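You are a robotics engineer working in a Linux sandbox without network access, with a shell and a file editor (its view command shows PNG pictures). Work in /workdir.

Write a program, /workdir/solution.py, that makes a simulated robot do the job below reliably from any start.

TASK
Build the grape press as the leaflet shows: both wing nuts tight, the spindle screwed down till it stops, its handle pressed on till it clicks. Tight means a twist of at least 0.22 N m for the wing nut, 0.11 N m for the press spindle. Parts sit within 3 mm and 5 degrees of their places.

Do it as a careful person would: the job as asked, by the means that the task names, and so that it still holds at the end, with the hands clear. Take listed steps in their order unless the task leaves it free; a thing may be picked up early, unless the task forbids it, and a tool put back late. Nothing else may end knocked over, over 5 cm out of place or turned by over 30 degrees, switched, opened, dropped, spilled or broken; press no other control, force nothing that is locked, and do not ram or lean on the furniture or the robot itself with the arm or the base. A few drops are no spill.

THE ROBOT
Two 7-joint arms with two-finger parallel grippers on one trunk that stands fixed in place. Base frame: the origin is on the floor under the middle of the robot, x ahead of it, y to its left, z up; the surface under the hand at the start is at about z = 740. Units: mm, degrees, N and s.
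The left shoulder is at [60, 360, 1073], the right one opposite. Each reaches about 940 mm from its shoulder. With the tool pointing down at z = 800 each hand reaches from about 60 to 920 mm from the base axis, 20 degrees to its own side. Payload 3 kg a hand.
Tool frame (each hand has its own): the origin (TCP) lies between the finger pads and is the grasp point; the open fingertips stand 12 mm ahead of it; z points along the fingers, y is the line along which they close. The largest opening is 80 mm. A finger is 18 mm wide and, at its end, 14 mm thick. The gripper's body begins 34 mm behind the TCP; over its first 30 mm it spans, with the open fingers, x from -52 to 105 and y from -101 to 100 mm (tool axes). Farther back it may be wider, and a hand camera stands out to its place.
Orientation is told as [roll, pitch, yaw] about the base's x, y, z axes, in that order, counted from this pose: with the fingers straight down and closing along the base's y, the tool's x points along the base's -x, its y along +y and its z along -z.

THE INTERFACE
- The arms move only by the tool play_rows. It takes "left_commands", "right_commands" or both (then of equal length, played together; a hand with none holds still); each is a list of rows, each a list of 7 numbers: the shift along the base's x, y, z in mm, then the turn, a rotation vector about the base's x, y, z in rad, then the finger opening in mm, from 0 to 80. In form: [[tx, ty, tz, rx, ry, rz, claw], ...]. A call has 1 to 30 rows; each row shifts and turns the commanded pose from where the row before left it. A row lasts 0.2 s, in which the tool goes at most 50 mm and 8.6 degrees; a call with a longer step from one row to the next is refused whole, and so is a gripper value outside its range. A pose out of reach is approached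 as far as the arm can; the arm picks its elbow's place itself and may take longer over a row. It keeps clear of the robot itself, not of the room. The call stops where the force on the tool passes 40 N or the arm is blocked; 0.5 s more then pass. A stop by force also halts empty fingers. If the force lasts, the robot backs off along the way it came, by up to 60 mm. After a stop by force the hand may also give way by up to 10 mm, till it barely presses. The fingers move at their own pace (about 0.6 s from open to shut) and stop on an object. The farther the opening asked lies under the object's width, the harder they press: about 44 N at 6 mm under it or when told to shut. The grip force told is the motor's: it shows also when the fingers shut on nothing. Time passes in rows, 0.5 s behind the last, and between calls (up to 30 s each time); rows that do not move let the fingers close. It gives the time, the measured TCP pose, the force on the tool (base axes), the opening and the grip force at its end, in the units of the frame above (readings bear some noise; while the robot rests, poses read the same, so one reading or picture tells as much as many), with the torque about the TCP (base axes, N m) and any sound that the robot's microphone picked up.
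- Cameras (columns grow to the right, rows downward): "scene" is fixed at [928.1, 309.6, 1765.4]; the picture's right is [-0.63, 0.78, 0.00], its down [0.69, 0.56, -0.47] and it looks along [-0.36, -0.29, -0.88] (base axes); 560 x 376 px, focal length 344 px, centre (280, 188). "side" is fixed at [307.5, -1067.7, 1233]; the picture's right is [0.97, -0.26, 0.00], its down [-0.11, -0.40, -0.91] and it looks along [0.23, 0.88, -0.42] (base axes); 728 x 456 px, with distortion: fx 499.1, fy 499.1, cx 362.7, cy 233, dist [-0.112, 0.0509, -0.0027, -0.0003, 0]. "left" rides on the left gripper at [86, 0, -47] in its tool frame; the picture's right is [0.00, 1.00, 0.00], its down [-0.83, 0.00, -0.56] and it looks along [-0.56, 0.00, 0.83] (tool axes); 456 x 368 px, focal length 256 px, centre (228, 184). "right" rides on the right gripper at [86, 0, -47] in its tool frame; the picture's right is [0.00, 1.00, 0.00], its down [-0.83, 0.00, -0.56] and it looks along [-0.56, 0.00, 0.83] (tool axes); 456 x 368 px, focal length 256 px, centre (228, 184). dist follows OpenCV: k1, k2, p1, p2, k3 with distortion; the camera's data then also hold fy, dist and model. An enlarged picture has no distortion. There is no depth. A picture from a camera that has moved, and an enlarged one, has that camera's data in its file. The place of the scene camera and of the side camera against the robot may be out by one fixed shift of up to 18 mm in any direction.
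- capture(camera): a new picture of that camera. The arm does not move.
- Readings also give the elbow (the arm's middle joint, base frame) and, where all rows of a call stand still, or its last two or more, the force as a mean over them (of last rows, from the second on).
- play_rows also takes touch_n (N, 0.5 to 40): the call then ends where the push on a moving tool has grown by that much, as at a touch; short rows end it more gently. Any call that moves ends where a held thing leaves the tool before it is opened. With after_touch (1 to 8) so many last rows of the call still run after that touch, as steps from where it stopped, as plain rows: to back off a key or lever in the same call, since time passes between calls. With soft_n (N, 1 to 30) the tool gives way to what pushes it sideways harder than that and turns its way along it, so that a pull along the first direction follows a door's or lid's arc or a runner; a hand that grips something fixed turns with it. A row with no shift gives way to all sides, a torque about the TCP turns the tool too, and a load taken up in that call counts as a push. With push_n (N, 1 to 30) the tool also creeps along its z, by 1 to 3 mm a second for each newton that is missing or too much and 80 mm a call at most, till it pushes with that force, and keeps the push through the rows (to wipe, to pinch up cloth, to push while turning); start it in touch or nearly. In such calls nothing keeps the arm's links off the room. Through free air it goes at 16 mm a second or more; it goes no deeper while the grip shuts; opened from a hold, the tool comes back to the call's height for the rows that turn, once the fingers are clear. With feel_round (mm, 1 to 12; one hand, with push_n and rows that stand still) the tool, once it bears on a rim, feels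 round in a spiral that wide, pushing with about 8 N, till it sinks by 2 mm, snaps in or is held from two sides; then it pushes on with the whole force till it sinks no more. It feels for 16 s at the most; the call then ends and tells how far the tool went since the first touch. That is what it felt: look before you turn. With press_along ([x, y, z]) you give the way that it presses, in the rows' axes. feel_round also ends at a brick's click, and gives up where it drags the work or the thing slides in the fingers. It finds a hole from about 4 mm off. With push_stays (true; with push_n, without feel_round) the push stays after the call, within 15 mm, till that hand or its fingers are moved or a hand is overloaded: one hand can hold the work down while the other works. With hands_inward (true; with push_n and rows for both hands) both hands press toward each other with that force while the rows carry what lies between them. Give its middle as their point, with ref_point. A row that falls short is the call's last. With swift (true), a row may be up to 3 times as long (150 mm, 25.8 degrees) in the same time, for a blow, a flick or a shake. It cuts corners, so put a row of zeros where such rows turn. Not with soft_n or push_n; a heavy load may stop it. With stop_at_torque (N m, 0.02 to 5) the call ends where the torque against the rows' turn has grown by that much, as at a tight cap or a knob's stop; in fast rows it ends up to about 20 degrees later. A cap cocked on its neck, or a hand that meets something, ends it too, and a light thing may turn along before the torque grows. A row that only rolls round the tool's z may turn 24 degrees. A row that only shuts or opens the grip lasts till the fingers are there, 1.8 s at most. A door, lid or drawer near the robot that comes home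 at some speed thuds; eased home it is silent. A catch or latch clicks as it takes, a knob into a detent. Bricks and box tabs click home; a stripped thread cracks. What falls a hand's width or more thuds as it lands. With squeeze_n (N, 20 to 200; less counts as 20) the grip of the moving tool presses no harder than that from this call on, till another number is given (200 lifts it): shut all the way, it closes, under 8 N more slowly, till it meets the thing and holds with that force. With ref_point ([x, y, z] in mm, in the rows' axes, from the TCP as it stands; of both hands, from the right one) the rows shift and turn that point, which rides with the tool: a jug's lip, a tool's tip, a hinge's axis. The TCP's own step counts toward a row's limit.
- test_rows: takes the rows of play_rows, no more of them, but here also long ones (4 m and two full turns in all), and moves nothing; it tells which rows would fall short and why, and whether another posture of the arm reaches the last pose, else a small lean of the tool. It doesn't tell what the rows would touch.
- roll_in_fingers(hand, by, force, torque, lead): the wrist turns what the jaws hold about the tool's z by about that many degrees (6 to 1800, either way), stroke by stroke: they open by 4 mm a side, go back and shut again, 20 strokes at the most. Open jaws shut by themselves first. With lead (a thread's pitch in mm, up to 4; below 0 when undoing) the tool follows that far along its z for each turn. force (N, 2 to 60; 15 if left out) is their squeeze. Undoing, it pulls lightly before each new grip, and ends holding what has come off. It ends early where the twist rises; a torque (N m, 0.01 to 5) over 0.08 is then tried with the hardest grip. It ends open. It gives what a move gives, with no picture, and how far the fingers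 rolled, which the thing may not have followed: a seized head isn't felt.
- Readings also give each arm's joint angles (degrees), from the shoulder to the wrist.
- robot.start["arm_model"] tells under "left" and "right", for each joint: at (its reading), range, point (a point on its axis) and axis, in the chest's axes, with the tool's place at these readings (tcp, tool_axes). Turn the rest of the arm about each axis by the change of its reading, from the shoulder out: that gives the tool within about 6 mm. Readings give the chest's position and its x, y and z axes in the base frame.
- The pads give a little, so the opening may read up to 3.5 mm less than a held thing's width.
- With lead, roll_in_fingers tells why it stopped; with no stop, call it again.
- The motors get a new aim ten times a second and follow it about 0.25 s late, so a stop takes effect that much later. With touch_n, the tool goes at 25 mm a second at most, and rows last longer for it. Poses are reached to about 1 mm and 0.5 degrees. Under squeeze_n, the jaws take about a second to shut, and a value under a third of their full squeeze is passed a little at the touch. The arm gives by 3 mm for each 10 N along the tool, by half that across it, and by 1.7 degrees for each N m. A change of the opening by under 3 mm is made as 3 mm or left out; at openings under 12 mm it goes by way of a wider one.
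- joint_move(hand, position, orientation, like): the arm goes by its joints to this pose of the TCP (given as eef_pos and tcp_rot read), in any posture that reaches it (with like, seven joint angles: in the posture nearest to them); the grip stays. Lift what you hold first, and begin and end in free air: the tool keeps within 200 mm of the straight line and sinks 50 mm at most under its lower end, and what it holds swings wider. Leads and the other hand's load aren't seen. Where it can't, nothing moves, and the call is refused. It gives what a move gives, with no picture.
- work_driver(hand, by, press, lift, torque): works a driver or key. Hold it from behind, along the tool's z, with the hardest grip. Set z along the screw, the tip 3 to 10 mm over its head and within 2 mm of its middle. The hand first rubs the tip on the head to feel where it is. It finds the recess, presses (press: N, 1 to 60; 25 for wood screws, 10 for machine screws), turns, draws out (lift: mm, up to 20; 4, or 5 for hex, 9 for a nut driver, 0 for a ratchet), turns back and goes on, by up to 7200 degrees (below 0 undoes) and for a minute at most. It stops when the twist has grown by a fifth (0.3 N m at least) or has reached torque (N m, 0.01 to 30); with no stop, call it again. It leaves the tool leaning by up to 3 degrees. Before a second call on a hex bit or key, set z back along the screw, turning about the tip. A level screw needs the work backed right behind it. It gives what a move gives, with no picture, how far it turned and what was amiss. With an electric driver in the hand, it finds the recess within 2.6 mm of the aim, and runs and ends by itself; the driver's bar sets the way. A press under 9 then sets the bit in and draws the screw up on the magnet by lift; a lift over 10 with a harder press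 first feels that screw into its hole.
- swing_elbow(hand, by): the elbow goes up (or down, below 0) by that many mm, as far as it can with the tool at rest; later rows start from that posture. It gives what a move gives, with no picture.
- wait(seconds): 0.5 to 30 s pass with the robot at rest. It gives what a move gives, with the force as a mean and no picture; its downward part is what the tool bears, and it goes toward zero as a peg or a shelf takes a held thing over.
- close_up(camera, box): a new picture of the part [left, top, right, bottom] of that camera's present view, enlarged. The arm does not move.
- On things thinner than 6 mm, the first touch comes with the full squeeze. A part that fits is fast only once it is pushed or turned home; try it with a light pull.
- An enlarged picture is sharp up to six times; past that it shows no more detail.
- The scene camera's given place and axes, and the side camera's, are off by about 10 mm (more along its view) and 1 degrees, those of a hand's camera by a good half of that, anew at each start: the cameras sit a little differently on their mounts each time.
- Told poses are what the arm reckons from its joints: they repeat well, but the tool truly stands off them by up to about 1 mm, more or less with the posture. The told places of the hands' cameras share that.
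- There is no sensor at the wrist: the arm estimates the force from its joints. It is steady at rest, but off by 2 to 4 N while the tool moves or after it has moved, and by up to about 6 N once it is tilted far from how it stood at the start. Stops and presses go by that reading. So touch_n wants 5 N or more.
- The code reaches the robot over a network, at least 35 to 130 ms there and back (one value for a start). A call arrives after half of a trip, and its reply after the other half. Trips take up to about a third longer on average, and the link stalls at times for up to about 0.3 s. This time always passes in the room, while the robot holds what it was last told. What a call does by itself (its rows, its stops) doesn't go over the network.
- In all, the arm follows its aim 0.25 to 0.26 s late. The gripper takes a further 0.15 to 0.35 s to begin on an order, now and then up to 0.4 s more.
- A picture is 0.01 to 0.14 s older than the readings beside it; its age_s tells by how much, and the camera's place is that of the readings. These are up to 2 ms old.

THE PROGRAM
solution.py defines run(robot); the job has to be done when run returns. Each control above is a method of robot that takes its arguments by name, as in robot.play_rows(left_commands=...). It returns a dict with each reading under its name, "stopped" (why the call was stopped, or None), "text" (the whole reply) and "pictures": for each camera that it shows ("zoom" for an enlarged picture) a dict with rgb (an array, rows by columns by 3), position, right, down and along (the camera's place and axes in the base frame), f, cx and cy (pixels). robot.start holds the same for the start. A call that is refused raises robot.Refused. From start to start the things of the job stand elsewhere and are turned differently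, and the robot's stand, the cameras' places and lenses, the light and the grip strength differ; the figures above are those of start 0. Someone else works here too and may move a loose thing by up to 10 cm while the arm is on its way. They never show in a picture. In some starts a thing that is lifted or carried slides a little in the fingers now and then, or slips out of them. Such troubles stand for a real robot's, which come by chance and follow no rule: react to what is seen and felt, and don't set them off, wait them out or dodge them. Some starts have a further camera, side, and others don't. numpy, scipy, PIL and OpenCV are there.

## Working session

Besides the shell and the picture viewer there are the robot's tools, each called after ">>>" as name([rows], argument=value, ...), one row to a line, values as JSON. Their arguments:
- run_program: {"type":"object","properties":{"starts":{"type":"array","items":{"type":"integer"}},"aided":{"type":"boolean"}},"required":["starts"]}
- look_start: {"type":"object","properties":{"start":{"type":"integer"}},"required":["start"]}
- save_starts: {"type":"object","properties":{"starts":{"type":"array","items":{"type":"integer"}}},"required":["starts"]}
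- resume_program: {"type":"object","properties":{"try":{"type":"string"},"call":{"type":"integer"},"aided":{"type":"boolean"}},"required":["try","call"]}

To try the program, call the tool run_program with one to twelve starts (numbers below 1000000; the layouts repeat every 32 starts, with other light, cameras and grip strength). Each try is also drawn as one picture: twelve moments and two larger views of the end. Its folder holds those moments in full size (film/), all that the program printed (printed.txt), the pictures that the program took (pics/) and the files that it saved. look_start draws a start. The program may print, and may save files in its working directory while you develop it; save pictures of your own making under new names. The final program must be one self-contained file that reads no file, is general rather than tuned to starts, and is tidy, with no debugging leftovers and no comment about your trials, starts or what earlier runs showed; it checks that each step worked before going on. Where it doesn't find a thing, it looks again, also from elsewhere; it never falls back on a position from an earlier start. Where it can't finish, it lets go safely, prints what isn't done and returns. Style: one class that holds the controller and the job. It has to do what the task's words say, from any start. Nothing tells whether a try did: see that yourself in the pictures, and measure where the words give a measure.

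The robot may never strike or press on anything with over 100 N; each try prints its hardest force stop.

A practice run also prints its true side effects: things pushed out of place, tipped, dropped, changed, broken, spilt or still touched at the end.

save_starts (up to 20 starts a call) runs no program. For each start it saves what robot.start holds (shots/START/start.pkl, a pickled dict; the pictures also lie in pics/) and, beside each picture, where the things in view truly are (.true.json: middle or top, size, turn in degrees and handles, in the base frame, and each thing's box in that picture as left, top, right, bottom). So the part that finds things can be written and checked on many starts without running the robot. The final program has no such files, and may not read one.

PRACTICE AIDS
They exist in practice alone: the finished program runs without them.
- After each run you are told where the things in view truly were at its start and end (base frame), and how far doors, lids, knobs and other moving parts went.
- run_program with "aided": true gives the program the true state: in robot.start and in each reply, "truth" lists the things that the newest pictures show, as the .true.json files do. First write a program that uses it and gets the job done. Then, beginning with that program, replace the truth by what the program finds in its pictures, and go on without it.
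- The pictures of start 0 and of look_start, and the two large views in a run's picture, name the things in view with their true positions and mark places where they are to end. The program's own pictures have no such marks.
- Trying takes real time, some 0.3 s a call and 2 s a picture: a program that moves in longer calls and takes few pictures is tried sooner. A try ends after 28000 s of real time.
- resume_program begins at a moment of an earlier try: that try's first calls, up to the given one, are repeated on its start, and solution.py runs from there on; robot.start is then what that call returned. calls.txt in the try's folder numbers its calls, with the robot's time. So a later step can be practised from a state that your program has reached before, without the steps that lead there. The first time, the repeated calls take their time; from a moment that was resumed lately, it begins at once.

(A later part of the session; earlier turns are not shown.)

```bash
cd /workdir && cat src/a_geom.py src/b_shapes.py
```

```text
from functools import cache, partial
from itertools import islice, product
from types import SimpleNamespace as Item

import cv2
import numpy as np
from scipy import ndimage
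from scipy.spatial import ConvexHull, cKDTree
from scipy.spatial.transform import Rotation

# Rigid frames are 4 x 4 matrices; lengths are in mm, angles in degrees.


def shift(x, y=0.0, z=0.0):
    frame = np.eye(4)
    frame[:3, 3] = x if np.ndim(x) else (x, y, z)
    return frame


def spin(rotvec):
    frame = np.eye(4)
    frame[:3, :3] = Rotation.from_rotvec(rotvec).as_matrix()
    return frame


def turn(axis, degrees):
    return spin(np.radians(degrees) * np.eye(3)["xyz".index(axis)])


def inverse(frame):
    back = np.eye(4)
    back[:3, :3] = frame[:3, :3].T
    back[:3, 3] = -frame[:3, :3].T @ frame[:3, 3]
    return back


def carry(frame, points):
    return np.asarray(points, float) @ frame[:3, :3].T + frame[:3, 3]


def rotvec_of(frame):
    return Rotation.from_matrix(frame[:3, :3]).as_rotvec()


def angle_between(a, b):
    return np.degrees(np.linalg.norm(rotvec_of(a @ inverse(b))))


def gap_between(a, b):
    return np.linalg.norm(a[:3, 3] - b[:3, 3])


def tilt_of(frame):
    return np.degrees(np.arccos(np.clip(frame[2, 2], -1, 1)))


def heading(vector):
    return np.degrees(np.arctan2(vector[1], vector[0]))


def unit(vectors):
    vectors = np.asarray(vectors, float)
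    return vectors / np.sqrt(np.einsum("...i,...i", vectors, vectors) + 1e-18)[..., None]


def wrap(degrees, period=360.0):
    return (degrees + period / 2) % period - period / 2


def nudged(frame, change, pivot):
    """The frame shifted by change[:3] and turned by change[3:] (rad) about a point."""
    return shift(pivot + change[:3]) @ spin(change[3:]) @ shift(-pivot) @ frame


# Shapes are unions of convex solids.  They carry samples of the edges that a camera can
# see (place, direction and the normals of the two faces that meet there).


def edge_samples(start, end, normal_a, normal_b, spacing, soft=False, lift=0.0):
    start, end = np.asarray(start, float), np.asarray(end, float)
    length = np.linalg.norm(end - start)
    count = max(1, round(length / spacing))
    rows = np.empty((count, 15))
    rows[:, 0:3] = start + ((np.arange(count) + 0.5) / count)[:, None] * (end - start)
    rows[:, 3:] = *unit(end - start), *unit(normal_a), *unit(normal_b), soft, lift, length / count
    return rows


def solid(points, paint, spacing=3.0, drawn=True):
    hull = ConvexHull(points)
    planes = hull.equations
    edges = [np.empty((0, 15))]
    for a, neighbours in enumerate(hull.neighbors if drawn else ()):
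        for b in neighbours[neighbours > a]:
            cosine = planes[a, :3] @ planes[b, :3]
            if cosine < 0.9999:
                ends = hull.points[np.intersect1d(hull.simplices[a], hull.simplices[b])]
                edges.append(edge_samples(*ends, planes[a, :3], planes[b, :3], spacing, cosine > 0.95))
    return Item(corners=hull.points[hull.vertices], faces=hull.points[hull.simplices], paint=paint,
                planes=np.unique(np.round(planes, 4) + 0.0, axis=0), edges=np.vstack(edges))


def slab(*levels):
    """Corners of a stack of rectangles, each given as (half x, half y, z)."""
    return np.array([(i * x, j * y, z) for x, y, z in levels for i in (-1, 1) for j in (-1, 1)], float)


def lathe(*levels, sides=24):
    """Corners of a stack of circles, each given as (radius, z)."""
    angles = np.arange(sides) * 2 * np.pi / sides
    return np.vstack([np.c_[r * np.cos(angles), r * np.sin(angles), np.full(sides, z)] for r, z in levels])


def outline(corners, paint, spacing=3.0, wall=None, lift=0.0):
    """The rim of a hole in a level face; with wall, a lower rim that shows where its wall does."""
    corners = np.asarray(corners, float)
    edges = []
    for start, end in zip(corners, np.roll(corners, -1, axis=0)):
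        inward = unit(corners.mean(0) - (start + end) / 2)
        normal = (0, 0, 1) if wall is None else inward * wall + (0, 0, 1 - abs(wall))
        edges.append(edge_samples(start, end, normal, normal, spacing, lift=lift))
    return Item(corners=None, paint=paint, edges=np.vstack(edges))


def skin(pieces, spacing):
    """Points that cover the faces of the solids."""
    points = []
    for piece in pieces:
        for face in piece.faces:
            steps = int(np.linalg.norm(face - np.roll(face, 1, axis=0), axis=1).max() / spacing) + 2
            i, j = np.triu_indices(steps + 1)
            points.append(np.c_[i, j - i, steps - j] @ face / steps)
    points = np.vstack(points)
    corners = np.vstack([piece.corners for piece in pieces])
    _, first = np.unique(np.round(points / spacing), axis=0, return_index=True)
    return np.vstack([points[first], corners])


def shape(*pieces, spacing=3.0):
    solids = [piece for piece in pieces if piece.corners is not None]
    corners = np.vstack([piece.corners for piece in solids])
    middle = (corners.min(0) + corners.max(0)) / 2
    return Item(solids=solids, corners=corners, middle=middle, skin=skin(solids, spacing),
                radius=np.linalg.norm(corners - middle, axis=1).max(),
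                edges=np.vstack([piece.edges for piece in pieces]),
                paint=np.concatenate([np.full(len(piece.edges), piece.paint) for piece in pieces]),
                planes=np.vstack([piece.planes for piece in solids]),
                starts=np.cumsum([0] + [len(piece.planes) for piece in solids])[:-1])


def hidden_by(body, points, eye):
    """Which points (in the shape's frame) the shape hides from the eye."""
    normals, offsets = body.planes[:, :3], body.planes[:, 3]
    outside = points @ normals.T + offsets + 0.25
    rate = (eye - points) @ normals.T
    crossing = -outside / np.where(np.abs(rate) < 1e-6, 1e-6, rate)
    enters = np.maximum.reduceat(np.where(rate < -1e-6, crossing, 0.0), body.starts, axis=1)
    leaves = np.minimum.reduceat(np.where(rate < -1e-6, 1.0, crossing), body.starts, axis=1)
    return (np.maximum(enters, 0) < np.minimum(leaves, 1)).any(axis=1)


def depth_in(body, points):
    """How deep points (in the shape's frame) lie inside the shape; below zero outside it."""
    outside = points @ body.planes[:, :3].T + body.planes[:, 3]
    return -np.maximum.reduceat(outside, body.starts, axis=1).min(axis=1)


# The things of the job.  Each has its origin in the middle of its foot and z up.

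PAPER, OAK, RED, IRON, BROWN, STEEL, BENCH, ANY = range(8)
BENCH_Z = 740.0
ROD_Y, ROD_STEP, ROD_TOP = 98.0, 114.5, 183.0
PLATEAU_Z, SOCKET_RADIUS, SOCKET_FLOOR = 63.7, 50.0, 42.0
RACK_FLOOR = 12.0


def base_shape():
    pieces = [solid(slab((59.7, 119.8, 16.5), (59.7, 119.8, 34.5)), OAK, 5),
              solid(lathe((72, 34.5), (81, 44), (81, 53)), RED, drawn=False),
              solid(lathe((67.8, 44), (67.8, PLATEAU_Z), sides=8), RED, drawn=False),
              solid(slab((4, 5, 27), (4, 5, 40)) + (-108, 0, 0), RED, drawn=False),
              solid(slab((16, 5, 37), (16, 5, 47)) + (-94, 0, 0), RED, drawn=False),
              outline(lathe((81, 53.3), sides=64), RED, 5), outline(lathe((76.9, 53.3), sides=64), RED, 5),
              outline(lathe((67.8, PLATEAU_Z), sides=8), RED)]
    for side in (-1, 1):
        rod = (0, side * ROD_Y, 0)
        pieces += [solid(slab((84.7, 19.7, 0), (84.7, 19.7, 16.5)) + (0, side * 90, 0), OAK, 5),
                   solid(lathe((8, 34.5), (8, ROD_STEP)) + rod, ANY),
                   solid(lathe((4, ROD_STEP), (4, ROD_TOP - 1.4), (2.8, ROD_TOP)) + rod, ANY, 2)]
    mouth = slab((8.3, 16.3, PLATEAU_Z))[[0, 1, 3, 2]] + (SOCKET_RADIUS, 0, 0)
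    return shape(*pieces, *[outline(carry(turn("z", 22.5 + 45 * k), mouth), RED) for k in range(8)], spacing=4)


def hoop_shape():
    segment = lathe((55.8, 0), (55.8, 16), (60, 0), (60, 16), sides=30).reshape(4, 30, 3)[:, :2].reshape(-1, 3)
    pieces = [solid(carry(turn("z", 12 * k), segment), IRON, drawn=False) for k in range(30)]
    for radius, outward in ((59.9, 1), (55.8, -1)):
        for z, up in ((0.2, -1), (15.8, 1)):
            ring = lathe((radius, z), sides=96)
            edges = [edge_samples(a, b, (0, 0, up), outward * (a + b) * (1, 1, 0), 4)
                     for a, b in zip(ring, np.roll(ring, -1, axis=0))]
            pieces.append(Item(corners=None, paint=IRON, edges=np.vstack(edges)))
    return shape(*pieces, *[solid(slab((4, 11.8, 0.5), (4, 11.8, 15.2)) + (0, side * 70, 0), IRON, 2) for side in (-1, 1)])


def nut_shape():
    wing = [(7, 1.5), (13.7, 4.5), (19.1, 11.2), (19.1, 17.9), (15.1, 21.1), (10.8, 19), (6.5, 11)]
    return shape(solid(lathe((9, 0), (7.5, 12)), STEEL, 1.5), outline(lathe((4.3, 12)), STEEL),
                 *[solid([(side * x, y, z) for x, z in wing for y in (-2, 2)], STEEL, 1.5) for side in (-1, 1)], spacing=2)


def handle_shape():
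    pieces = [solid(lathe((12, 0), (12, 18), (10, 20)), RED, 2)]
    for side in (-1, 1):
        arm = shift(0, 0, 11.7) @ turn("y", 90 * side)
        pieces += [solid(carry(arm, lathe((3.8, 10), (3.8, 42))), RED, 2),
                   solid(carry(arm, lathe((3.8, 42), (7, 45), (7, 52), (3.8, 55))), RED, 2)]
    return shape(*pieces)


def leaflet_shape():
    sheet = carry(turn("y", 29), slab((0.6, 210, 0), (0.6, 210, 300)))
    behind = [(x, y, z) for x, z in ((2, 0), (190, 0), (147, 261)) for y in (-209, 209)]
    return shape(solid(sheet, PAPER, 10), solid(behind, PAPER, drawn=False), spacing=8)


SHAPES = {
    "base": base_shape(),
    "leaflet": leaflet_shape(),
    "rack": shape(solid(slab((98, 63, 0), (98, 63, RACK_FLOOR)), BROWN, 5),
                  *[solid(slab((99, 5, RACK_FLOOR), (99, 5, 27.5)) + (0, y, 0), BROWN, 5) for y in (-53, -27, 27, 53)], spacing=4),
    "stand": shape(solid(slab((34.8, 34.8, 0), (34.8, 34.8, 12.2)), BROWN), solid(lathe((14, 12.2), (14, 39.5)), BROWN, 2),
                   outline(lathe((8.9, 39.5)), BROWN), outline(lathe((7.5, 38)), BROWN, wall=0.5, lift=1.5)),
    "stave": shape(solid(slab((13.6, 5.6, 0), (15, 7, 1.4), (15, 7, 79)), OAK, 2),
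                   solid(slab((15, 3, 79), (15, 3, 90), (12, 1.4, 95)), OAK, 2)),
    "ram": shape(solid(lathe((39, 0), (41, 2), (41, 12), sides=40), OAK), solid(lathe((16, 12), (11, 22)), OAK),
                 solid(lathe((11, 22), (11, 74)), OAK), solid(lathe((12, 74), (12, 82)), STEEL)),
    "hoop": hoop_shape(),
    "sleeve": shape(solid(lathe((10.5, 0), (11.5, 1), (11.5, 35), (10.5, 36)), RED, 2), outline(lathe((5.8, 36)), RED),
                    outline(lathe((4.6, 34.8)), RED, wall=0.5, lift=1.2)),
    "beam": shape(solid(slab((116, 17, 0), (116, 17, 18)), OAK), solid(lathe((13.2, 18), (13.2, 24)), ANY),
                  outline(lathe((8.8, 24)), ANY), *[outline(lathe((4.7, 18)) + (x, 0, 0), ANY) for x in (-ROD_Y, ROD_Y)]),
    "nut": nut_shape(),
    "spindle": shape(solid(lathe((6.7, 0), (6.7, 58)), STEEL, 2), solid(lathe((13.5, 58), (13.5, 74)), STEEL, 2),
                     solid(lathe((5, 74), (5, 86)), STEEL, 2)),
    "handle": handle_shape(),
}
COUNTS = {"stave": 8, "sleeve": 2, "nut": 2}
FIXTURES = ("base", "leaflet", "rack", "stand")
```

```bash
cd /workdir && cat src/c_vision.py
```

```text
# Pictures.  Colours are judged against the bench top, so that light and colour cast drop out.

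THIRDS = np.full(3, 1 / 3, np.float32)


def ramp(values, low, high):
    return np.clip((values - low) / (high - low), 0, 1)


def tones(rgb):
    """Log brightness, redness and blueness of colours."""
    return cv2.transform(np.log(rgb + np.float32(6)), np.float32([THIRDS, (1, -1, 0), (0, -1, 1)]))


def smoothed(rgb, blur):
    return cv2.GaussianBlur(rgb, (0, 0), blur)


def bench_tint(pictures):
    """Redness and blueness of the bench top: the commonest bright colour."""
    pixels = np.vstack([tones(smoothed(picture["rgb"], 1.5)[::3, ::3]).reshape(-1, 3) for picture in pictures])
    pixels = pixels[pixels[:, 0] > np.percentile(pixels[:, 0], 40), 1:]
    tint = np.median(pixels, axis=0)
    for width in (0.1, 0.06, 0.04, 0.04):
        tint = np.average(pixels, 0, np.exp(-((pixels - tint) ** 2).sum(axis=1) / width ** 2 / 2) + 1e-12)
    return tint.astype(np.float32)


def paint_likeness(paint, tone):
    """From 0 to 1, how well tones (relative to the bench top) agree with a kind of surface."""
    light, red, blue = tone[..., 0], tone[..., 1], tone[..., 2]
    if paint == RED:
        return ramp(red + 0.3 * np.clip(blue, -0.3, 0.1), 0.36, 0.52)
    if paint == OAK:
        return ramp(red, 0.08, 0.18) * ramp(-blue, 0.08, 0.18) * ramp(-red, -0.7, -0.55)
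    if paint == BROWN:
        return ramp(red, 0.12, 0.22) * ramp(blue, -0.28, -0.18) * ramp(-red, -0.7, -0.55) * ramp(-light, 0.1, 0.3)
    if paint == IRON:
        return ramp(-light, 0.6, 0.95) * ramp(-red, -0.22, -0.12)
    if paint == STEEL:
        return ramp(-red, -0.16, -0.08) * ramp(blue, -0.16, -0.08)
    if paint == PAPER:
        return ramp(blue - red, 0.04, 0.1) * ramp(light, -0.6, -0.4)
    if paint == BENCH:
        return ramp(-np.hypot(red, blue), -0.14, -0.08) * ramp(light, -0.8, -0.6)
    return np.ones_like(light)


def steel_sheen(tone):
    return ramp(tone[..., 2] - tone[..., 1], 0.05, 0.11)


def make_view(picture, tint, mount):
    """A picture with its camera's frame; mount corrects the frame that the robot tells."""
    told = np.eye(4)
    told[:3] = np.column_stack([picture[key] for key in ("right", "down", "along", "position")])
    told[:3, :3] = Rotation.from_matrix(told[:3, :3]).as_matrix()
    rgb = np.ascontiguousarray(picture["rgb"], np.uint8)
    light = np.percentile(tones(rgb[::4, ::4])[..., 0], 70)
    return Item(rgb=rgb, told=told, frame=told @ mount, f=picture["f"], bench=np.float32([light, *tint]),
                centre=np.array([picture["cx"], picture["cy"]]) - 0.5, size=np.array(rgb.shape[1::-1]), screens=[])


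def project(view, points):
    """Pixels and depths of points."""
    local = (np.asarray(points) - view.frame[:3, 3]) @ view.frame[:3, :3]
    depth = np.maximum(local[..., 2], 1e-3)
    return view.centre + view.f * local[..., :2] / depth[..., None], depth


def on_level(view, pixels, z):
    """Where the rays through pixels meet the level z."""
    pixels = np.atleast_2d(pixels)
    rays = np.c_[(pixels - view.centre) / view.f, np.ones(len(pixels))] @ view.frame[:3, :3].T
    return view.frame[:3, 3] + rays * ((z - view.frame[2, 3]) / np.minimum(rays[:, 2:], -1e-3))


def in_picture(view, pixels, border=0):
    inside = (pixels >= border) & (pixels <= view.size - 1 - border)
    return inside[..., 0] & inside[..., 1]


def unhidden(view, points, things):
    """Which points none of the things, given as (shape, frame), hides from the camera."""
    free = np.ones(len(points), bool)
    eye = view.frame[:3, 3]
    middles = np.reshape([frame[:3, :3] @ body.middle + frame[:3, 3] for body, frame in things], (-1, 3)) - eye
    beside = (middles ** 2).sum(axis=1)[:, None] - (middles @ unit(points - eye).T) ** 2
    crossed = beside < np.array([body.radius ** 2 for body, _ in things])[:, None]
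    for k in np.flatnonzero(crossed.any(axis=1)):
        near, back = free & crossed[k], inverse(things[k][1])
        free[near] = ~hidden_by(things[k][0], carry(back, points[near]), carry(back, eye))
    return free


def visible_edges(view, body, frame, others, most):
    """The edge samples of a shape that a view shows, with their outward normals in the picture."""
    edges = body.edges
    sight = unit(carry(inverse(frame), view.frame[:3, 3]) - edges[:, :3])
    faces_a, faces_b = (edges[:, 6:9] * sight).sum(axis=1) > 0, (edges[:, 9:12] * sight).sum(axis=1) > 0
    rim = faces_a != faces_b
    points = carry(frame, edges[:, :3])
    pixels, depth = project(view, points)
    index = np.flatnonzero((rim | (faces_a & faces_b & (edges[:, 12] == 0))) & in_picture(view, pixels, 3))
    share = max(1.0, len(index) / most)
    index = index[np.arange(0, len(index) - 0.5, share).astype(int)]
    probes = points[index] + edges[index, 13:14] * frame[:3, 2]
    index = index[unhidden(view, probes, [(body, frame), *others, *view.screens])]
    points, pixels, depth, edges = points[index], pixels[index], depth[index], edges[index]
    along = project(view, points + 0.1 * edges[:, 3:6] @ frame[:3, :3].T)[0] - pixels
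    outward = project(view, points + 0.1 * (edges[:, 6:9] + edges[:, 9:12]) @ frame[:3, :3].T)[0] - pixels
    normals = unit(along[:, ::-1] * (1, -1))
    normals *= np.where((normals * outward).sum(axis=1) < 0, -1, 1)[:, None]
    scale = depth / view.f
    length = share * edges[:, 14] * np.minimum(np.linalg.norm(along, axis=1) * scale * 10, 1)
    return Item(points=points, pixels=pixels, normals=normals, scale=scale, rim=rim[index], paint=body.paint[index],
                length=length * np.where(rim[index], 1.0, 0.6))


def edge_candidates(view, seen, reach):
    """For each sample, the offsets (mm) and strengths of the four best edges along its normal."""
    reach_px = reach / np.median(seen.scale)
    blur = 0.9 if reach_px < 16 else 1.6 if reach_px < 40 else 3.0
    step = blur * 0.7
    half = max(int(reach_px / step), 1) + 5
    steps = (np.arange(-half, half + 1) * step).astype(np.float32)
    line = seen.pixels[:, None] + steps[None, :, None] * seen.normals[:, None]
    aside = seen.normals[:, None, ::-1] * (1.6 * blur, -1.6 * blur)
    low = np.maximum(seen.pixels.min(axis=0) - steps[-1] - 5 * blur, 0).astype(int)
    high = (seen.pixels.max(axis=0) + steps[-1] + 5 * blur).astype(int) + 2
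    picture = smoothed(view.rgb[low[1]:high[1], low[0]:high[0]], blur)
    rgb = sum(cv2.remap(picture, (line - low + k * aside).astype(np.float32), None, cv2.INTER_LINEAR,
                        borderMode=cv2.BORDER_REPLICATE) / np.float32(3) for k in (-1, 0, 1))
    change = (rgb[:, 2:] - rgb[:, :-2]) * np.exp(-np.float32([view.bench[1], 0, view.bench[2]]))
    slope = np.sqrt(np.abs(6 * (change * change) @ THIRDS - 5 * (change @ THIRDS) ** 2))
    before, peak, after = slope[:, 2:-4], slope[:, 3:-3], slope[:, 4:-2]
    contrast = peak / (rgb[:, 4:-4] @ THIRDS + 15)
    tone = tones(rgb) - view.bench
    inner, outer = tone[:, 1:-7], tone[:, 7:-1]
    strength = np.where((peak > before) & (peak >= after), contrast ** 2 / (contrast ** 2 + 0.05 ** 2), 0)
    for paint in np.unique(seen.paint):
        gloss = 0.7 * ramp(-np.median(seen.scale), -0.3, -0.15) if paint == RED else 0.0
        strength[seen.paint == paint] *= np.maximum(paint_likeness(paint, inner[seen.paint == paint]), gloss)
    strength *= 1 - 0.8 * steel_sheen(outer) * (seen.rim & (seen.paint == STEEL))[:, None]
    offset = steps[4:-4] + step * np.clip((after - before) / (2 * (2 * peak - before - after) + 1e-9), -0.5, 0.5)
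    best = np.argsort(-strength, axis=1)[:, :4]
    return np.take_along_axis(offset, best, 1) * seen.scale[:, None], np.take_along_axis(strength, best, 1)


def edge_evidence(views, body, frame, reach, others, pivot, most):
    """Edge candidates of all views, and how each sample's offset follows a change of the
    thing's frame (six columns) and of the camera's mount (six more)."""
    parts = []
    for view in views:
        seen = visible_edges(view, body, frame, others, most)
        if len(seen.points) < 3:
            continue
        local = carry(inverse(view.frame), seen.points)
        pull = np.c_[seen.normals, -(seen.normals * local[:, :2]).sum(axis=1) / local[:, 2]]
        world = pull @ view.frame[:3, :3].T
        rates = np.c_[world, np.cross(seen.points - pivot, world), -pull, -np.cross(local, pull)]
        parts.append((*edge_candidates(view, seen, reach), rates, seen.length, seen.scale))
    if not parts:
        return None
    return Item(**dict(zip(("offsets", "strengths", "rates", "length", "scale"), map(np.concatenate, zip(*parts)))))


def agreement(evidence, moved, width):
    """Share of the edge length that has an edge of the picture close by."""
    widths = np.hypot(width, 0.6 * evidence.scale)
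    match = [strength * np.exp(-np.float32((offset - moved) / widths) ** 2 / 2)
             for offset, strength in zip(evidence.offsets.T, evidence.strengths.T)]
    return np.max(match, axis=0) @ evidence.length / evidence.length.sum()


def fit(views, body, frame, freedom, reach, others=(), pivot=None, mount_freedom=None, most=500):
    """Lays a shape's edges on the pictures' edges.  The rows of freedom are the motions that are
    allowed, each of its likely size.  Gives the frame, the agreement and the edge length seen."""
    pivot = carry(frame, body.middle) if pivot is None else pivot
    basis = np.c_[freedom, np.zeros((len(freedom), 6))]
    if mount_freedom is not None:
        basis = np.r_[basis, np.c_[np.zeros((6, 6)), np.diag(mount_freedom)]]
    cameras = [view.frame for view in views]
    state, now, dice = np.zeros(len(basis)), frame, np.random.default_rng(0)
    stages = [reach * 0.5 ** k for k in range(6) if reach * 0.5 ** k > 1.6] + [1.4, 1.2]
    for stage, span in enumerate(stages):
        evidence = edge_evidence(views, body, now, span, others, pivot + state @ basis[:, :3], most)
        if evidence is None:
            return Item(frame=frame, score=0.0, length=0.0)
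        rates = evidence.rates @ basis.T
        weight = evidence.length / 10 / (0.3 ** 2 + (0.5 * evidence.scale) ** 2)
        step = np.zeros(len(basis))
        if stage == 0 and span > 2.5:
            few = slice(None, None, len(rates) // 300 + 1)
            sample = Item(**{key: value[few] for key, value in vars(evidence).items()})
            for spread, width in ((1.0, 0.25 * span), (0.35, 0.15 * span)):
                trials = step + np.r_[np.zeros((1, len(basis))), spread * dice.normal(size=(400, len(basis)))]
                step = trials[np.argmax(agreement(sample, trials @ rates[few].T, width) - 0.004 * (trials ** 2).sum(axis=1))]
        for width in np.array([0.3, 0.25, 0.2, 0.2]) * span:
            misses = evidence.offsets - (rates @ step)[:, None]
            match = evidence.strengths * np.exp(-(misses / np.hypot(width, 0.6 * evidence.scale)[:, None]) ** 2 / 2)
            match *= (weight / (match.sum(axis=1) + 0.25))[:, None]
            normal = rates.T @ (rates * match.sum(axis=1)[:, None]) + np.eye(len(basis))
            step = np.linalg.solve(normal, rates.T @ (match * evidence.offsets).sum(axis=1) - state)
        state = state + step
        change = state @ basis
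        now = nudged(frame, change[:6], pivot)
        for view, camera in zip(views, cameras):
            view.frame = nudged(camera, np.r_[camera[:3, :3] @ change[6:9], camera[:3, :3] @ change[9:]], camera[:3, 3])
    return Item(frame=now, score=agreement(evidence, rates @ step, 0.5), length=evidence.length.sum())


def track(views, body, frame, freedom, others, pivot=None):
    """A fit of a thing that is most likely where it was thought to be, but may have shifted."""
    near = fit(views, body, frame, 0.25 * freedom, 2.2, others, pivot)
    far = fit(views, body, frame, freedom, 8, others, pivot)
    return far if far.score > near.score + 0.08 else near


def freedom(slide, lift, swivel, lean, axes=np.eye(4)):
    """Likely motions along x and y, along z, about z and about x and y of the axes (mm, degrees)."""
    sizes = np.r_[np.broadcast_to(slide, 2), lift, np.radians(np.broadcast_to(lean, 2)), np.radians(swivel)]
    return (np.kron(np.eye(2), axes[:3, :3].T) * sizes[:, None])[sizes > 0]


def mosaic(view, tiles):
    """One view of twice the size from a view and its four enlarged quarters."""
    width, height = view.size
    rgb = cv2.resize(view.rgb, None, fx=2, fy=2)
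    for tile, (left, top) in zip(tiles, ((0, 0), (0, height), (width, 0), (width, height))):
        part = rgb[top:top + height, left:left + width]
        part[:] = np.clip(tile.rgb * (part.mean(axis=(0, 1)) / tile.rgb.mean(axis=(0, 1))), 0, 255)
    return Item(**{**vars(view), "rgb": rgb, "f": 2 * view.f, "centre": 2 * view.centre + 0.5, "size": 2 * view.size})


def calibrate(views, base):
    """Fits the base's frame together with the mount of the camera that took the views, and corrects these."""
    for reach, slack in ((36, 1.0), (18, 0.6), (6, 0.3), (2, 0.15)):
        found = fit(views, SHAPES["base"], base, freedom(16 * slack, 0.7 * (reach < 3), 5 * slack, 0), reach,
                    mount_freedom=slack * np.array([5, 5, 10, 0.012, 0.012, 0.012]))
        base = found.frame
    return found
```

```bash
cd /workdir && cat src/d_detect.py
```

```text
# Finding things.  For each kind of surface the views vote on a grid of cells; shapes are then
# searched for in the grid and proven by their edges.


# The least score that proves a thing of each kind.
PROOF = {"rack": 0.28, "stand": 0.33, "stave": 0.42, "ram": 0.38, "hoop": 0.38, "sleeve": 0.28,
         "beam": 0.33, "nut": 0.42, "spindle": 0.28, "handle": 0.38}


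def paint_map(view, paint, things, bench):
    """At low resolution: how much each pixel looks like the paint (0 to 255), up to which height over the
    bench known things fill it (255 where it tells nothing), and the weight of its vote under that height."""
    scale = min(1.0, 260 / view.f)
    tone = tones(smoothed(cv2.resize(view.rgb, None, fx=scale, fy=scale, interpolation=cv2.INTER_AREA), 0.6)) - view.bench
    like = paint_likeness(paint, tone)
    if paint == STEEL:
        dark = cv2.morphologyEx(tone[..., 0].copy(), cv2.MORPH_BLACKHAT, np.ones((19, 19)))
        like *= np.maximum(0.4 * ramp(dark, 0.2, 0.4), steel_sheen(tone))
    ceiling = np.zeros(like.shape, np.uint8)
    if paint not in (OAK, PAPER, BENCH):
        coarse = np.mgrid[2:like.shape[1]:4, 2:like.shape[0]:4].T / scale
        beyond = inside_by(bench, on_level(view, coarse.reshape(-1, 2), BENCH_Z)) < 0
        ceiling = cv2.resize(np.uint8(255 * beyond).reshape(coarse.shape[:2]), like.shape[::-1], interpolation=cv2.INTER_NEAREST)
    outlines, filled = [], np.zeros_like(ceiling)
    for body, frame in [*things, *view.screens]:
        for piece in body.solids:
            corners = carry(frame, piece.corners)
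            pixels, depth = project(view, corners)
            alike = piece.paint in (paint, ANY, PAPER) or paint == BROWN or (paint, piece.paint) == (STEEL, IRON)
            if depth.min() > 5:
                outlines.append((255 if alike else min(int(corners[:, 2].max() - BENCH_Z) + 3, 254), pixels))
    for height, pixels in sorted(outlines, key=lambda entry: entry[0]):
        hull = cv2.convexHull(np.round((pixels + 0.5) * scale - 0.5).astype(np.int32))
        cv2.fillConvexPoly(filled, hull, height)
        cv2.polylines(filled, [hull], True, height, 3)
    ceiling = np.maximum(ceiling, filled)
    like = np.uint8(255 * like * (ceiling < 255))
    return np.dstack([like, ceiling, np.maximum(like, np.where(ceiling < 255, np.uint8(70), np.uint8(15)))]), scale


def paint_grid(views, paint, things, bench, low, high, pitch):
    """For the cells of a box, the share of the views in which they look like the paint."""
    size = np.maximum(np.ceil((np.subtract(high, low)) / pitch), 1).astype(int)
    origin = np.add(low, pitch / 2)
    votes, voters = np.zeros((2, *size[::-1]), np.uint16)
    for view in views:
        picture, scale = paint_map(view, paint, things, bench)
        lens = np.eye(3)
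        lens[:2] = np.c_[np.eye(2) * view.f, view.centre + 0.5] * scale - [(0, 0, 0.5)] * 2
        to_pixels = lens @ (inverse(view.frame) @ shift(origin) @ np.diag([pitch, pitch, pitch, 1]))[:3]
        for level in range(size[2]):
            plane = np.c_[to_pixels[:, :2], to_pixels[:, 3] + level * to_pixels[:, 2]]
            like, ceiling, weight = cv2.split(cv2.warpPerspective(picture, plane, size[:2], borderValue=(0, 255, 0),
                                                                  flags=cv2.INTER_NEAREST | cv2.WARP_INVERSE_MAP))
            height = int(np.clip(origin[2] + level * pitch - BENCH_Z, 0, 254))
            votes[level] += like
            voters[level] += cv2.max(weight, cv2.inRange(ceiling, 0, height))
    return Item(cells=votes / (voters + np.float32(255)), origin=origin, pitch=pitch)


def grid_values(grid, points):
    cells = (points - grid.origin) / grid.pitch
    return ndimage.map_coordinates(grid.cells, np.moveaxis(cells, -1, 0)[::-1], order=1, mode="grid-constant")


def bench_top(views, base):
    """The lowest and the highest corner (x, y) of the bench top that the base stands on."""
    low = base[:3, 3] - (500, 800, 3)
    grid = paint_grid(views, BENCH, [], None, low, low + (1100, 1600, 6), 6)
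    gain, spans = grid.cells[0].T - 0.5, [slice(None), slice(None)]
    for axis in (0, 1, 0, 1):
        total = np.cumsum(gain[:, spans[1]].sum(axis=1) if axis == 0 else gain[spans[0]].sum(axis=0))
        middle = int((base[axis, 3] - low[axis]) / grid.pitch)
        spans[axis] = slice(total[:middle].argmin() + 1, middle + total[middle:].argmax() + 1)
    return low[:2] + grid.pitch * np.array([[span.start for span in spans], [span.stop for span in spans]])


def find_leaflet(views, base):
    """The leaflet as a list of one or none, from the front of its paper-coloured footprint."""
    low = base[:3, 3] - (0, 800, 0)
    grid = paint_grid(views, PAPER, [(SHAPES["base"], base)], None, low, low + (560, 1600, 4), 4)
    y, x = np.mgrid[-60:61, -60:61] * 4.0
    best, found = 0.35, []
    for yaw in range(-40, 41):
        local = carry(turn("z", -yaw), np.dstack([x, y, 0 * x]))
        inside = np.minimum(local[..., 0], 210 - np.abs(local[..., 1]))
        kernel = np.sign(inside) * (np.abs(inside) < 18) * (local[..., 0] < 70)
        scores = cv2.filter2D(grid.cells[0], -1, kernel / (kernel > 0).sum(), borderType=cv2.BORDER_REPLICATE)
        _, score, _, cell = cv2.minMaxLoc(scores)
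        if score > best:
            frame = shift(*(grid.origin[:2] + 4 * np.array(cell)), BENCH_Z) @ turn("z", yaw)
            best, found = score, [Item(kind="leaflet", frame=frame, resting=True, score=score)]
    return found


def inside_by(bench, points):
    """How far points lie inside the bench top's edges."""
    inside = np.minimum(points[..., :2] - bench[0], bench[1] - points[..., :2])
    return np.minimum(inside[..., 0], inside[..., 1])


@cache
def probes_of(kind):
    """Points in a shape and in a shell round it, and the frames in which it can rest on a level."""
    body, dice = SHAPES[kind], np.random.default_rng(0)
    width = np.clip(body.radius / 6, 7, 30)
    points = dice.uniform(body.corners.min(0) - width, body.corners.max(0) + width, (12000, 3))
    depth = np.concatenate([depth_in(body, part) for part in np.array_split(points, 12)])
    inner, shell = points[depth > 0], points[(depth > -width) & (depth < -0.4 * width)]
    planes = np.unique(np.round(ConvexHull(body.corners).equations, 4) + 0.0, axis=0)
    heights = -(planes[:, :3] @ inner.mean(0) + planes[:, 3])
    feet = inner.mean(0) + planes[:, :3] * heights[:, None]
    rests = {}
    for plane in planes[(feet @ planes[:, :3].T + planes[:, 3]).max(axis=1) < 0.03]:
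        rest = shift(0, 0, -plane[3]) @ spin(Rotation.align_vectors([(0, 0, -1)], [plane[:3]])[0].as_rotvec())
        rests.setdefault((round(tilt_of(rest) / 8), round(np.ptp(carry(rest, body.corners)[:, 2]) / 2)), rest)
    return Item(inner=inner[:70], shell=shell[:90], rests=np.array([np.eye(4)] if kind in FIXTURES else list(rests.values())))


def search_grid(grid, kind, seeds, rest):
    """Up to three unlike frames of a shape through some seeds that fill the grid well, with their scores.
    With a rest, the shape lies so on the bench; without, anyhow."""
    body, probes, dice = SHAPES[kind], probes_of(kind), np.random.default_rng(1)
    if rest is None:
        turns = Rotation.from_quat(dice.normal(size=(1200, 4)))
    else:
        turns = Rotation.from_euler("z", dice.uniform(0, 2 * np.pi, 1200 if kind in FIXTURES else 400)) * Rotation.from_matrix(rest[:3, :3])
    places = dice.choice(seeds, len(turns)) - turns.apply(dice.choice(probes.inner, len(turns)) - body.middle)
    if rest is not None:
        places[:, 2] = BENCH_Z + carry(rest, body.middle)[2]
    points = np.vstack([probes.inner, probes.shell]) - body.middle
    weights = np.r_[np.full(len(probes.inner), 1 / len(probes.inner)), np.full(len(probes.shell), -0.7 / len(probes.shell))]

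    def score():
        spots = points @ turns.as_matrix().transpose(0, 2, 1) + places[:, None]
        return grid_values(grid, spots) @ weights - 0.03 * np.maximum(BENCH_Z - spots[:, :len(probes.inner), 2].min(axis=1), 0)

    best = np.argsort(-score())[:16 if rest is None else 6]
    for spread in (1.0, 0.8, 0.6, 0.4, 0.3, 0.2, 0.1):
        change = spread * dice.normal(size=(len(best), 14, 6)) * (1 if rest is None else (1, 1, 0, 0, 0, 1))
        change[:, 0] = 0
        change, parents = change.reshape(-1, 6), np.repeat(best, 14)
        places, turns = places[parents] + 1.6 * grid.pitch * change[:, :3], Rotation.from_rotvec(0.25 * change[:, 3:]) * turns[parents]
        scores = score()
        best = scores.reshape(-1, 14).argmax(axis=1) + 14 * np.arange(len(best))
    results = []
    for k in sorted(best, key=lambda k: -scores[k]):
        frame = shift(places[k]) @ spin(turns[k].as_rotvec()) @ shift(-body.middle)
        if all(depth_in(body, carry(inverse(other) @ frame, probes.inner)).min() < -1.3 * grid.pitch for other, _ in results):
            results.append((frame, scores[k]))
    return results[:3]


def best_views(views, points, count):
    """The views that show some points most finely."""
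    def fineness(view):
        pixels, depths = project(view, points)
        return np.mean(view.f / depths * (in_picture(view, pixels) & unhidden(view, points, view.screens)))
    ranks = [fineness(view) for view in views]
    return [views[k] for k in np.argsort(ranks)[::-1][:count] if ranks[k] > 0]


def placed(things, but=None):
    return [(SHAPES[thing.kind], thing.frame) for thing in things if thing is not but]


def middle_of(thing):
    return carry(thing.frame, SHAPES[thing.kind].middle)


def near_to(thing, points, margin):
    """Which points lie in a thing or within a margin of it."""
    body = SHAPES[thing.kind]
    near = (points - middle_of(thing)) ** 2 @ np.ones(3) < (body.radius + margin) ** 2
    for part in np.array_split(np.flatnonzero(near), near.sum() // 2000 + 1):
        near[part] = depth_in(body, carry(inverse(thing.frame), points[part])) > -margin
    return near


def prove(views, thing, reach, others, most=500):
    """The thing fitted to the edges of the views, with a score for how well they bear it out."""
    body, free = SHAPES[thing.kind], not thing.resting
    swivel = np.clip(35 * reach / body.radius, 1, 14)
    found = fit(views, body, thing.frame, freedom(reach / 2, reach / 2 * free, swivel, swivel * free), reach, others, most=most)
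    return Item(kind=thing.kind, frame=found.frame, resting=thing.resting, score=found.score * min(1.0, found.length / body.radius / 6))


def merit(thing):
    """The score, with credit for a plain rest and for explaining much."""
    return thing.score + 0.06 * thing.resting + 0.1 * np.log(SHAPES[thing.kind].radius)


def lookalikes(thing):
    """Other ways in which a thing could lie and look nearly the same."""
    changes = {"stave": [nudged(np.eye(4), np.radians([0, 0, 0, 0, 180, 0]), SHAPES["stave"].middle)],
               "beam": [shift(step) for step in (-14, -7, 7, 14)],
               "spindle": [shift(0, 0, step) for step in (-6, -3, 3, 6)]}.get(thing.kind, [])
    others = [Item(**{**vars(thing), "frame": thing.frame @ change}) for change in changes]
    for other in others * thing.resting:
        other.frame[2, 3] += BENCH_Z - carry(other.frame, SHAPES[thing.kind].corners)[:, 2].min()
    raised = [Item(kind=thing.kind, frame=shift(0, 0, RACK_FLOOR) @ other.frame, resting=False) for other in [thing, *others]]
    return others + raised * (thing.resting and thing.kind == "stave")


def guesses_at(grid, kinds, seeds):
    """Likely things through the seeds, best first."""
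    guesses = [Item(kind=kind, frame=frame, resting=rest is not None, score=score) for kind in kinds
               for rest in [*probes_of(kind).rests, *[None] * (kind not in FIXTURES)]
               for frame, score in search_grid(grid, kind, seeds, rest)]
    guesses.sort(key=lambda guess: -merit(guess) - 0.1 * (tilt_of(guess.frame) < 1))
    return [guess for guess in guesses if guess.score > max(0.15, 0.6 * guesses[0].score)][:10]


def identify(views, grid, kinds, seeds, others):
    """The thing that explains some seeds of the grid best, or None."""
    proofs = []
    for guess in guesses_at(grid, kinds, seeds):
        near = best_views(views, carry(guess.frame, probes_of(guess.kind).inner[:12]), 8)
        proofs.append((prove(near[::2], guess, 2.2 * grid.pitch, others, 120), near))
        if len(proofs) > 3 and max(proof.score for proof, _ in proofs) < 0.1:
            break
    proofs = sorted((entry for entry in proofs if entry[0].score > 0.15), key=lambda entry: -merit(entry[0]))[:3]
    proofs = [prove(near, thing, 4, others, 250) for proof, near in proofs for thing in [proof, *lookalikes(proof)]]
    return max((proof for proof in proofs if proof.score > PROOF[proof.kind]), key=merit, default=None)


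def find_things(views, wanted, known, bench, low, high):
    """Looks for the wanted kinds (a list, with repeats) in a box that holds the known things too."""
    found, wanted, pitch = [], list(wanted), 3
    for paint in sorted({SHAPES[kind].solids[0].paint for kind in wanted}):
        grid = paint_grid(views, paint, placed(known + found), bench, low, high, pitch)
        cells = np.argwhere(grid.cells > 0.2)
        points = grid.origin + pitch * cells[:, ::-1]
        for thing in known + found:
            grid.cells[tuple(cells[near_to(thing, points, 2)].T)] = 0
        seeds = (ndimage.uniform_filter(grid.cells, 3) - 0.25 * ndimage.uniform_filter(grid.cells, 15))[tuple(cells.T)]
        misses = 0
        while misses < 12 and seeds.max(initial=0) > 0.2:
            kinds = sorted({kind for kind in wanted if SHAPES[kind].solids[0].paint == paint})
            if not kinds:
                break
            seed = points[seeds.argmax()]
            around = np.linalg.norm(points - seed, axis=1) < 1.5 * pitch
            thing = identify(views, grid, kinds, points[around & (seeds > 0.5 * seeds.max())], placed(known + found))
            seeds[np.linalg.norm(points - seed, axis=1) < 7 * pitch] = 0
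            if thing:
                found.append(thing)
                wanted.remove(thing.kind)
                grid.cells[tuple(cells[near_to(thing, points, 4)].T)] = 0
                seeds[near_to(thing, points, 14)] = 0
            else:
                misses += 1
    return found
```

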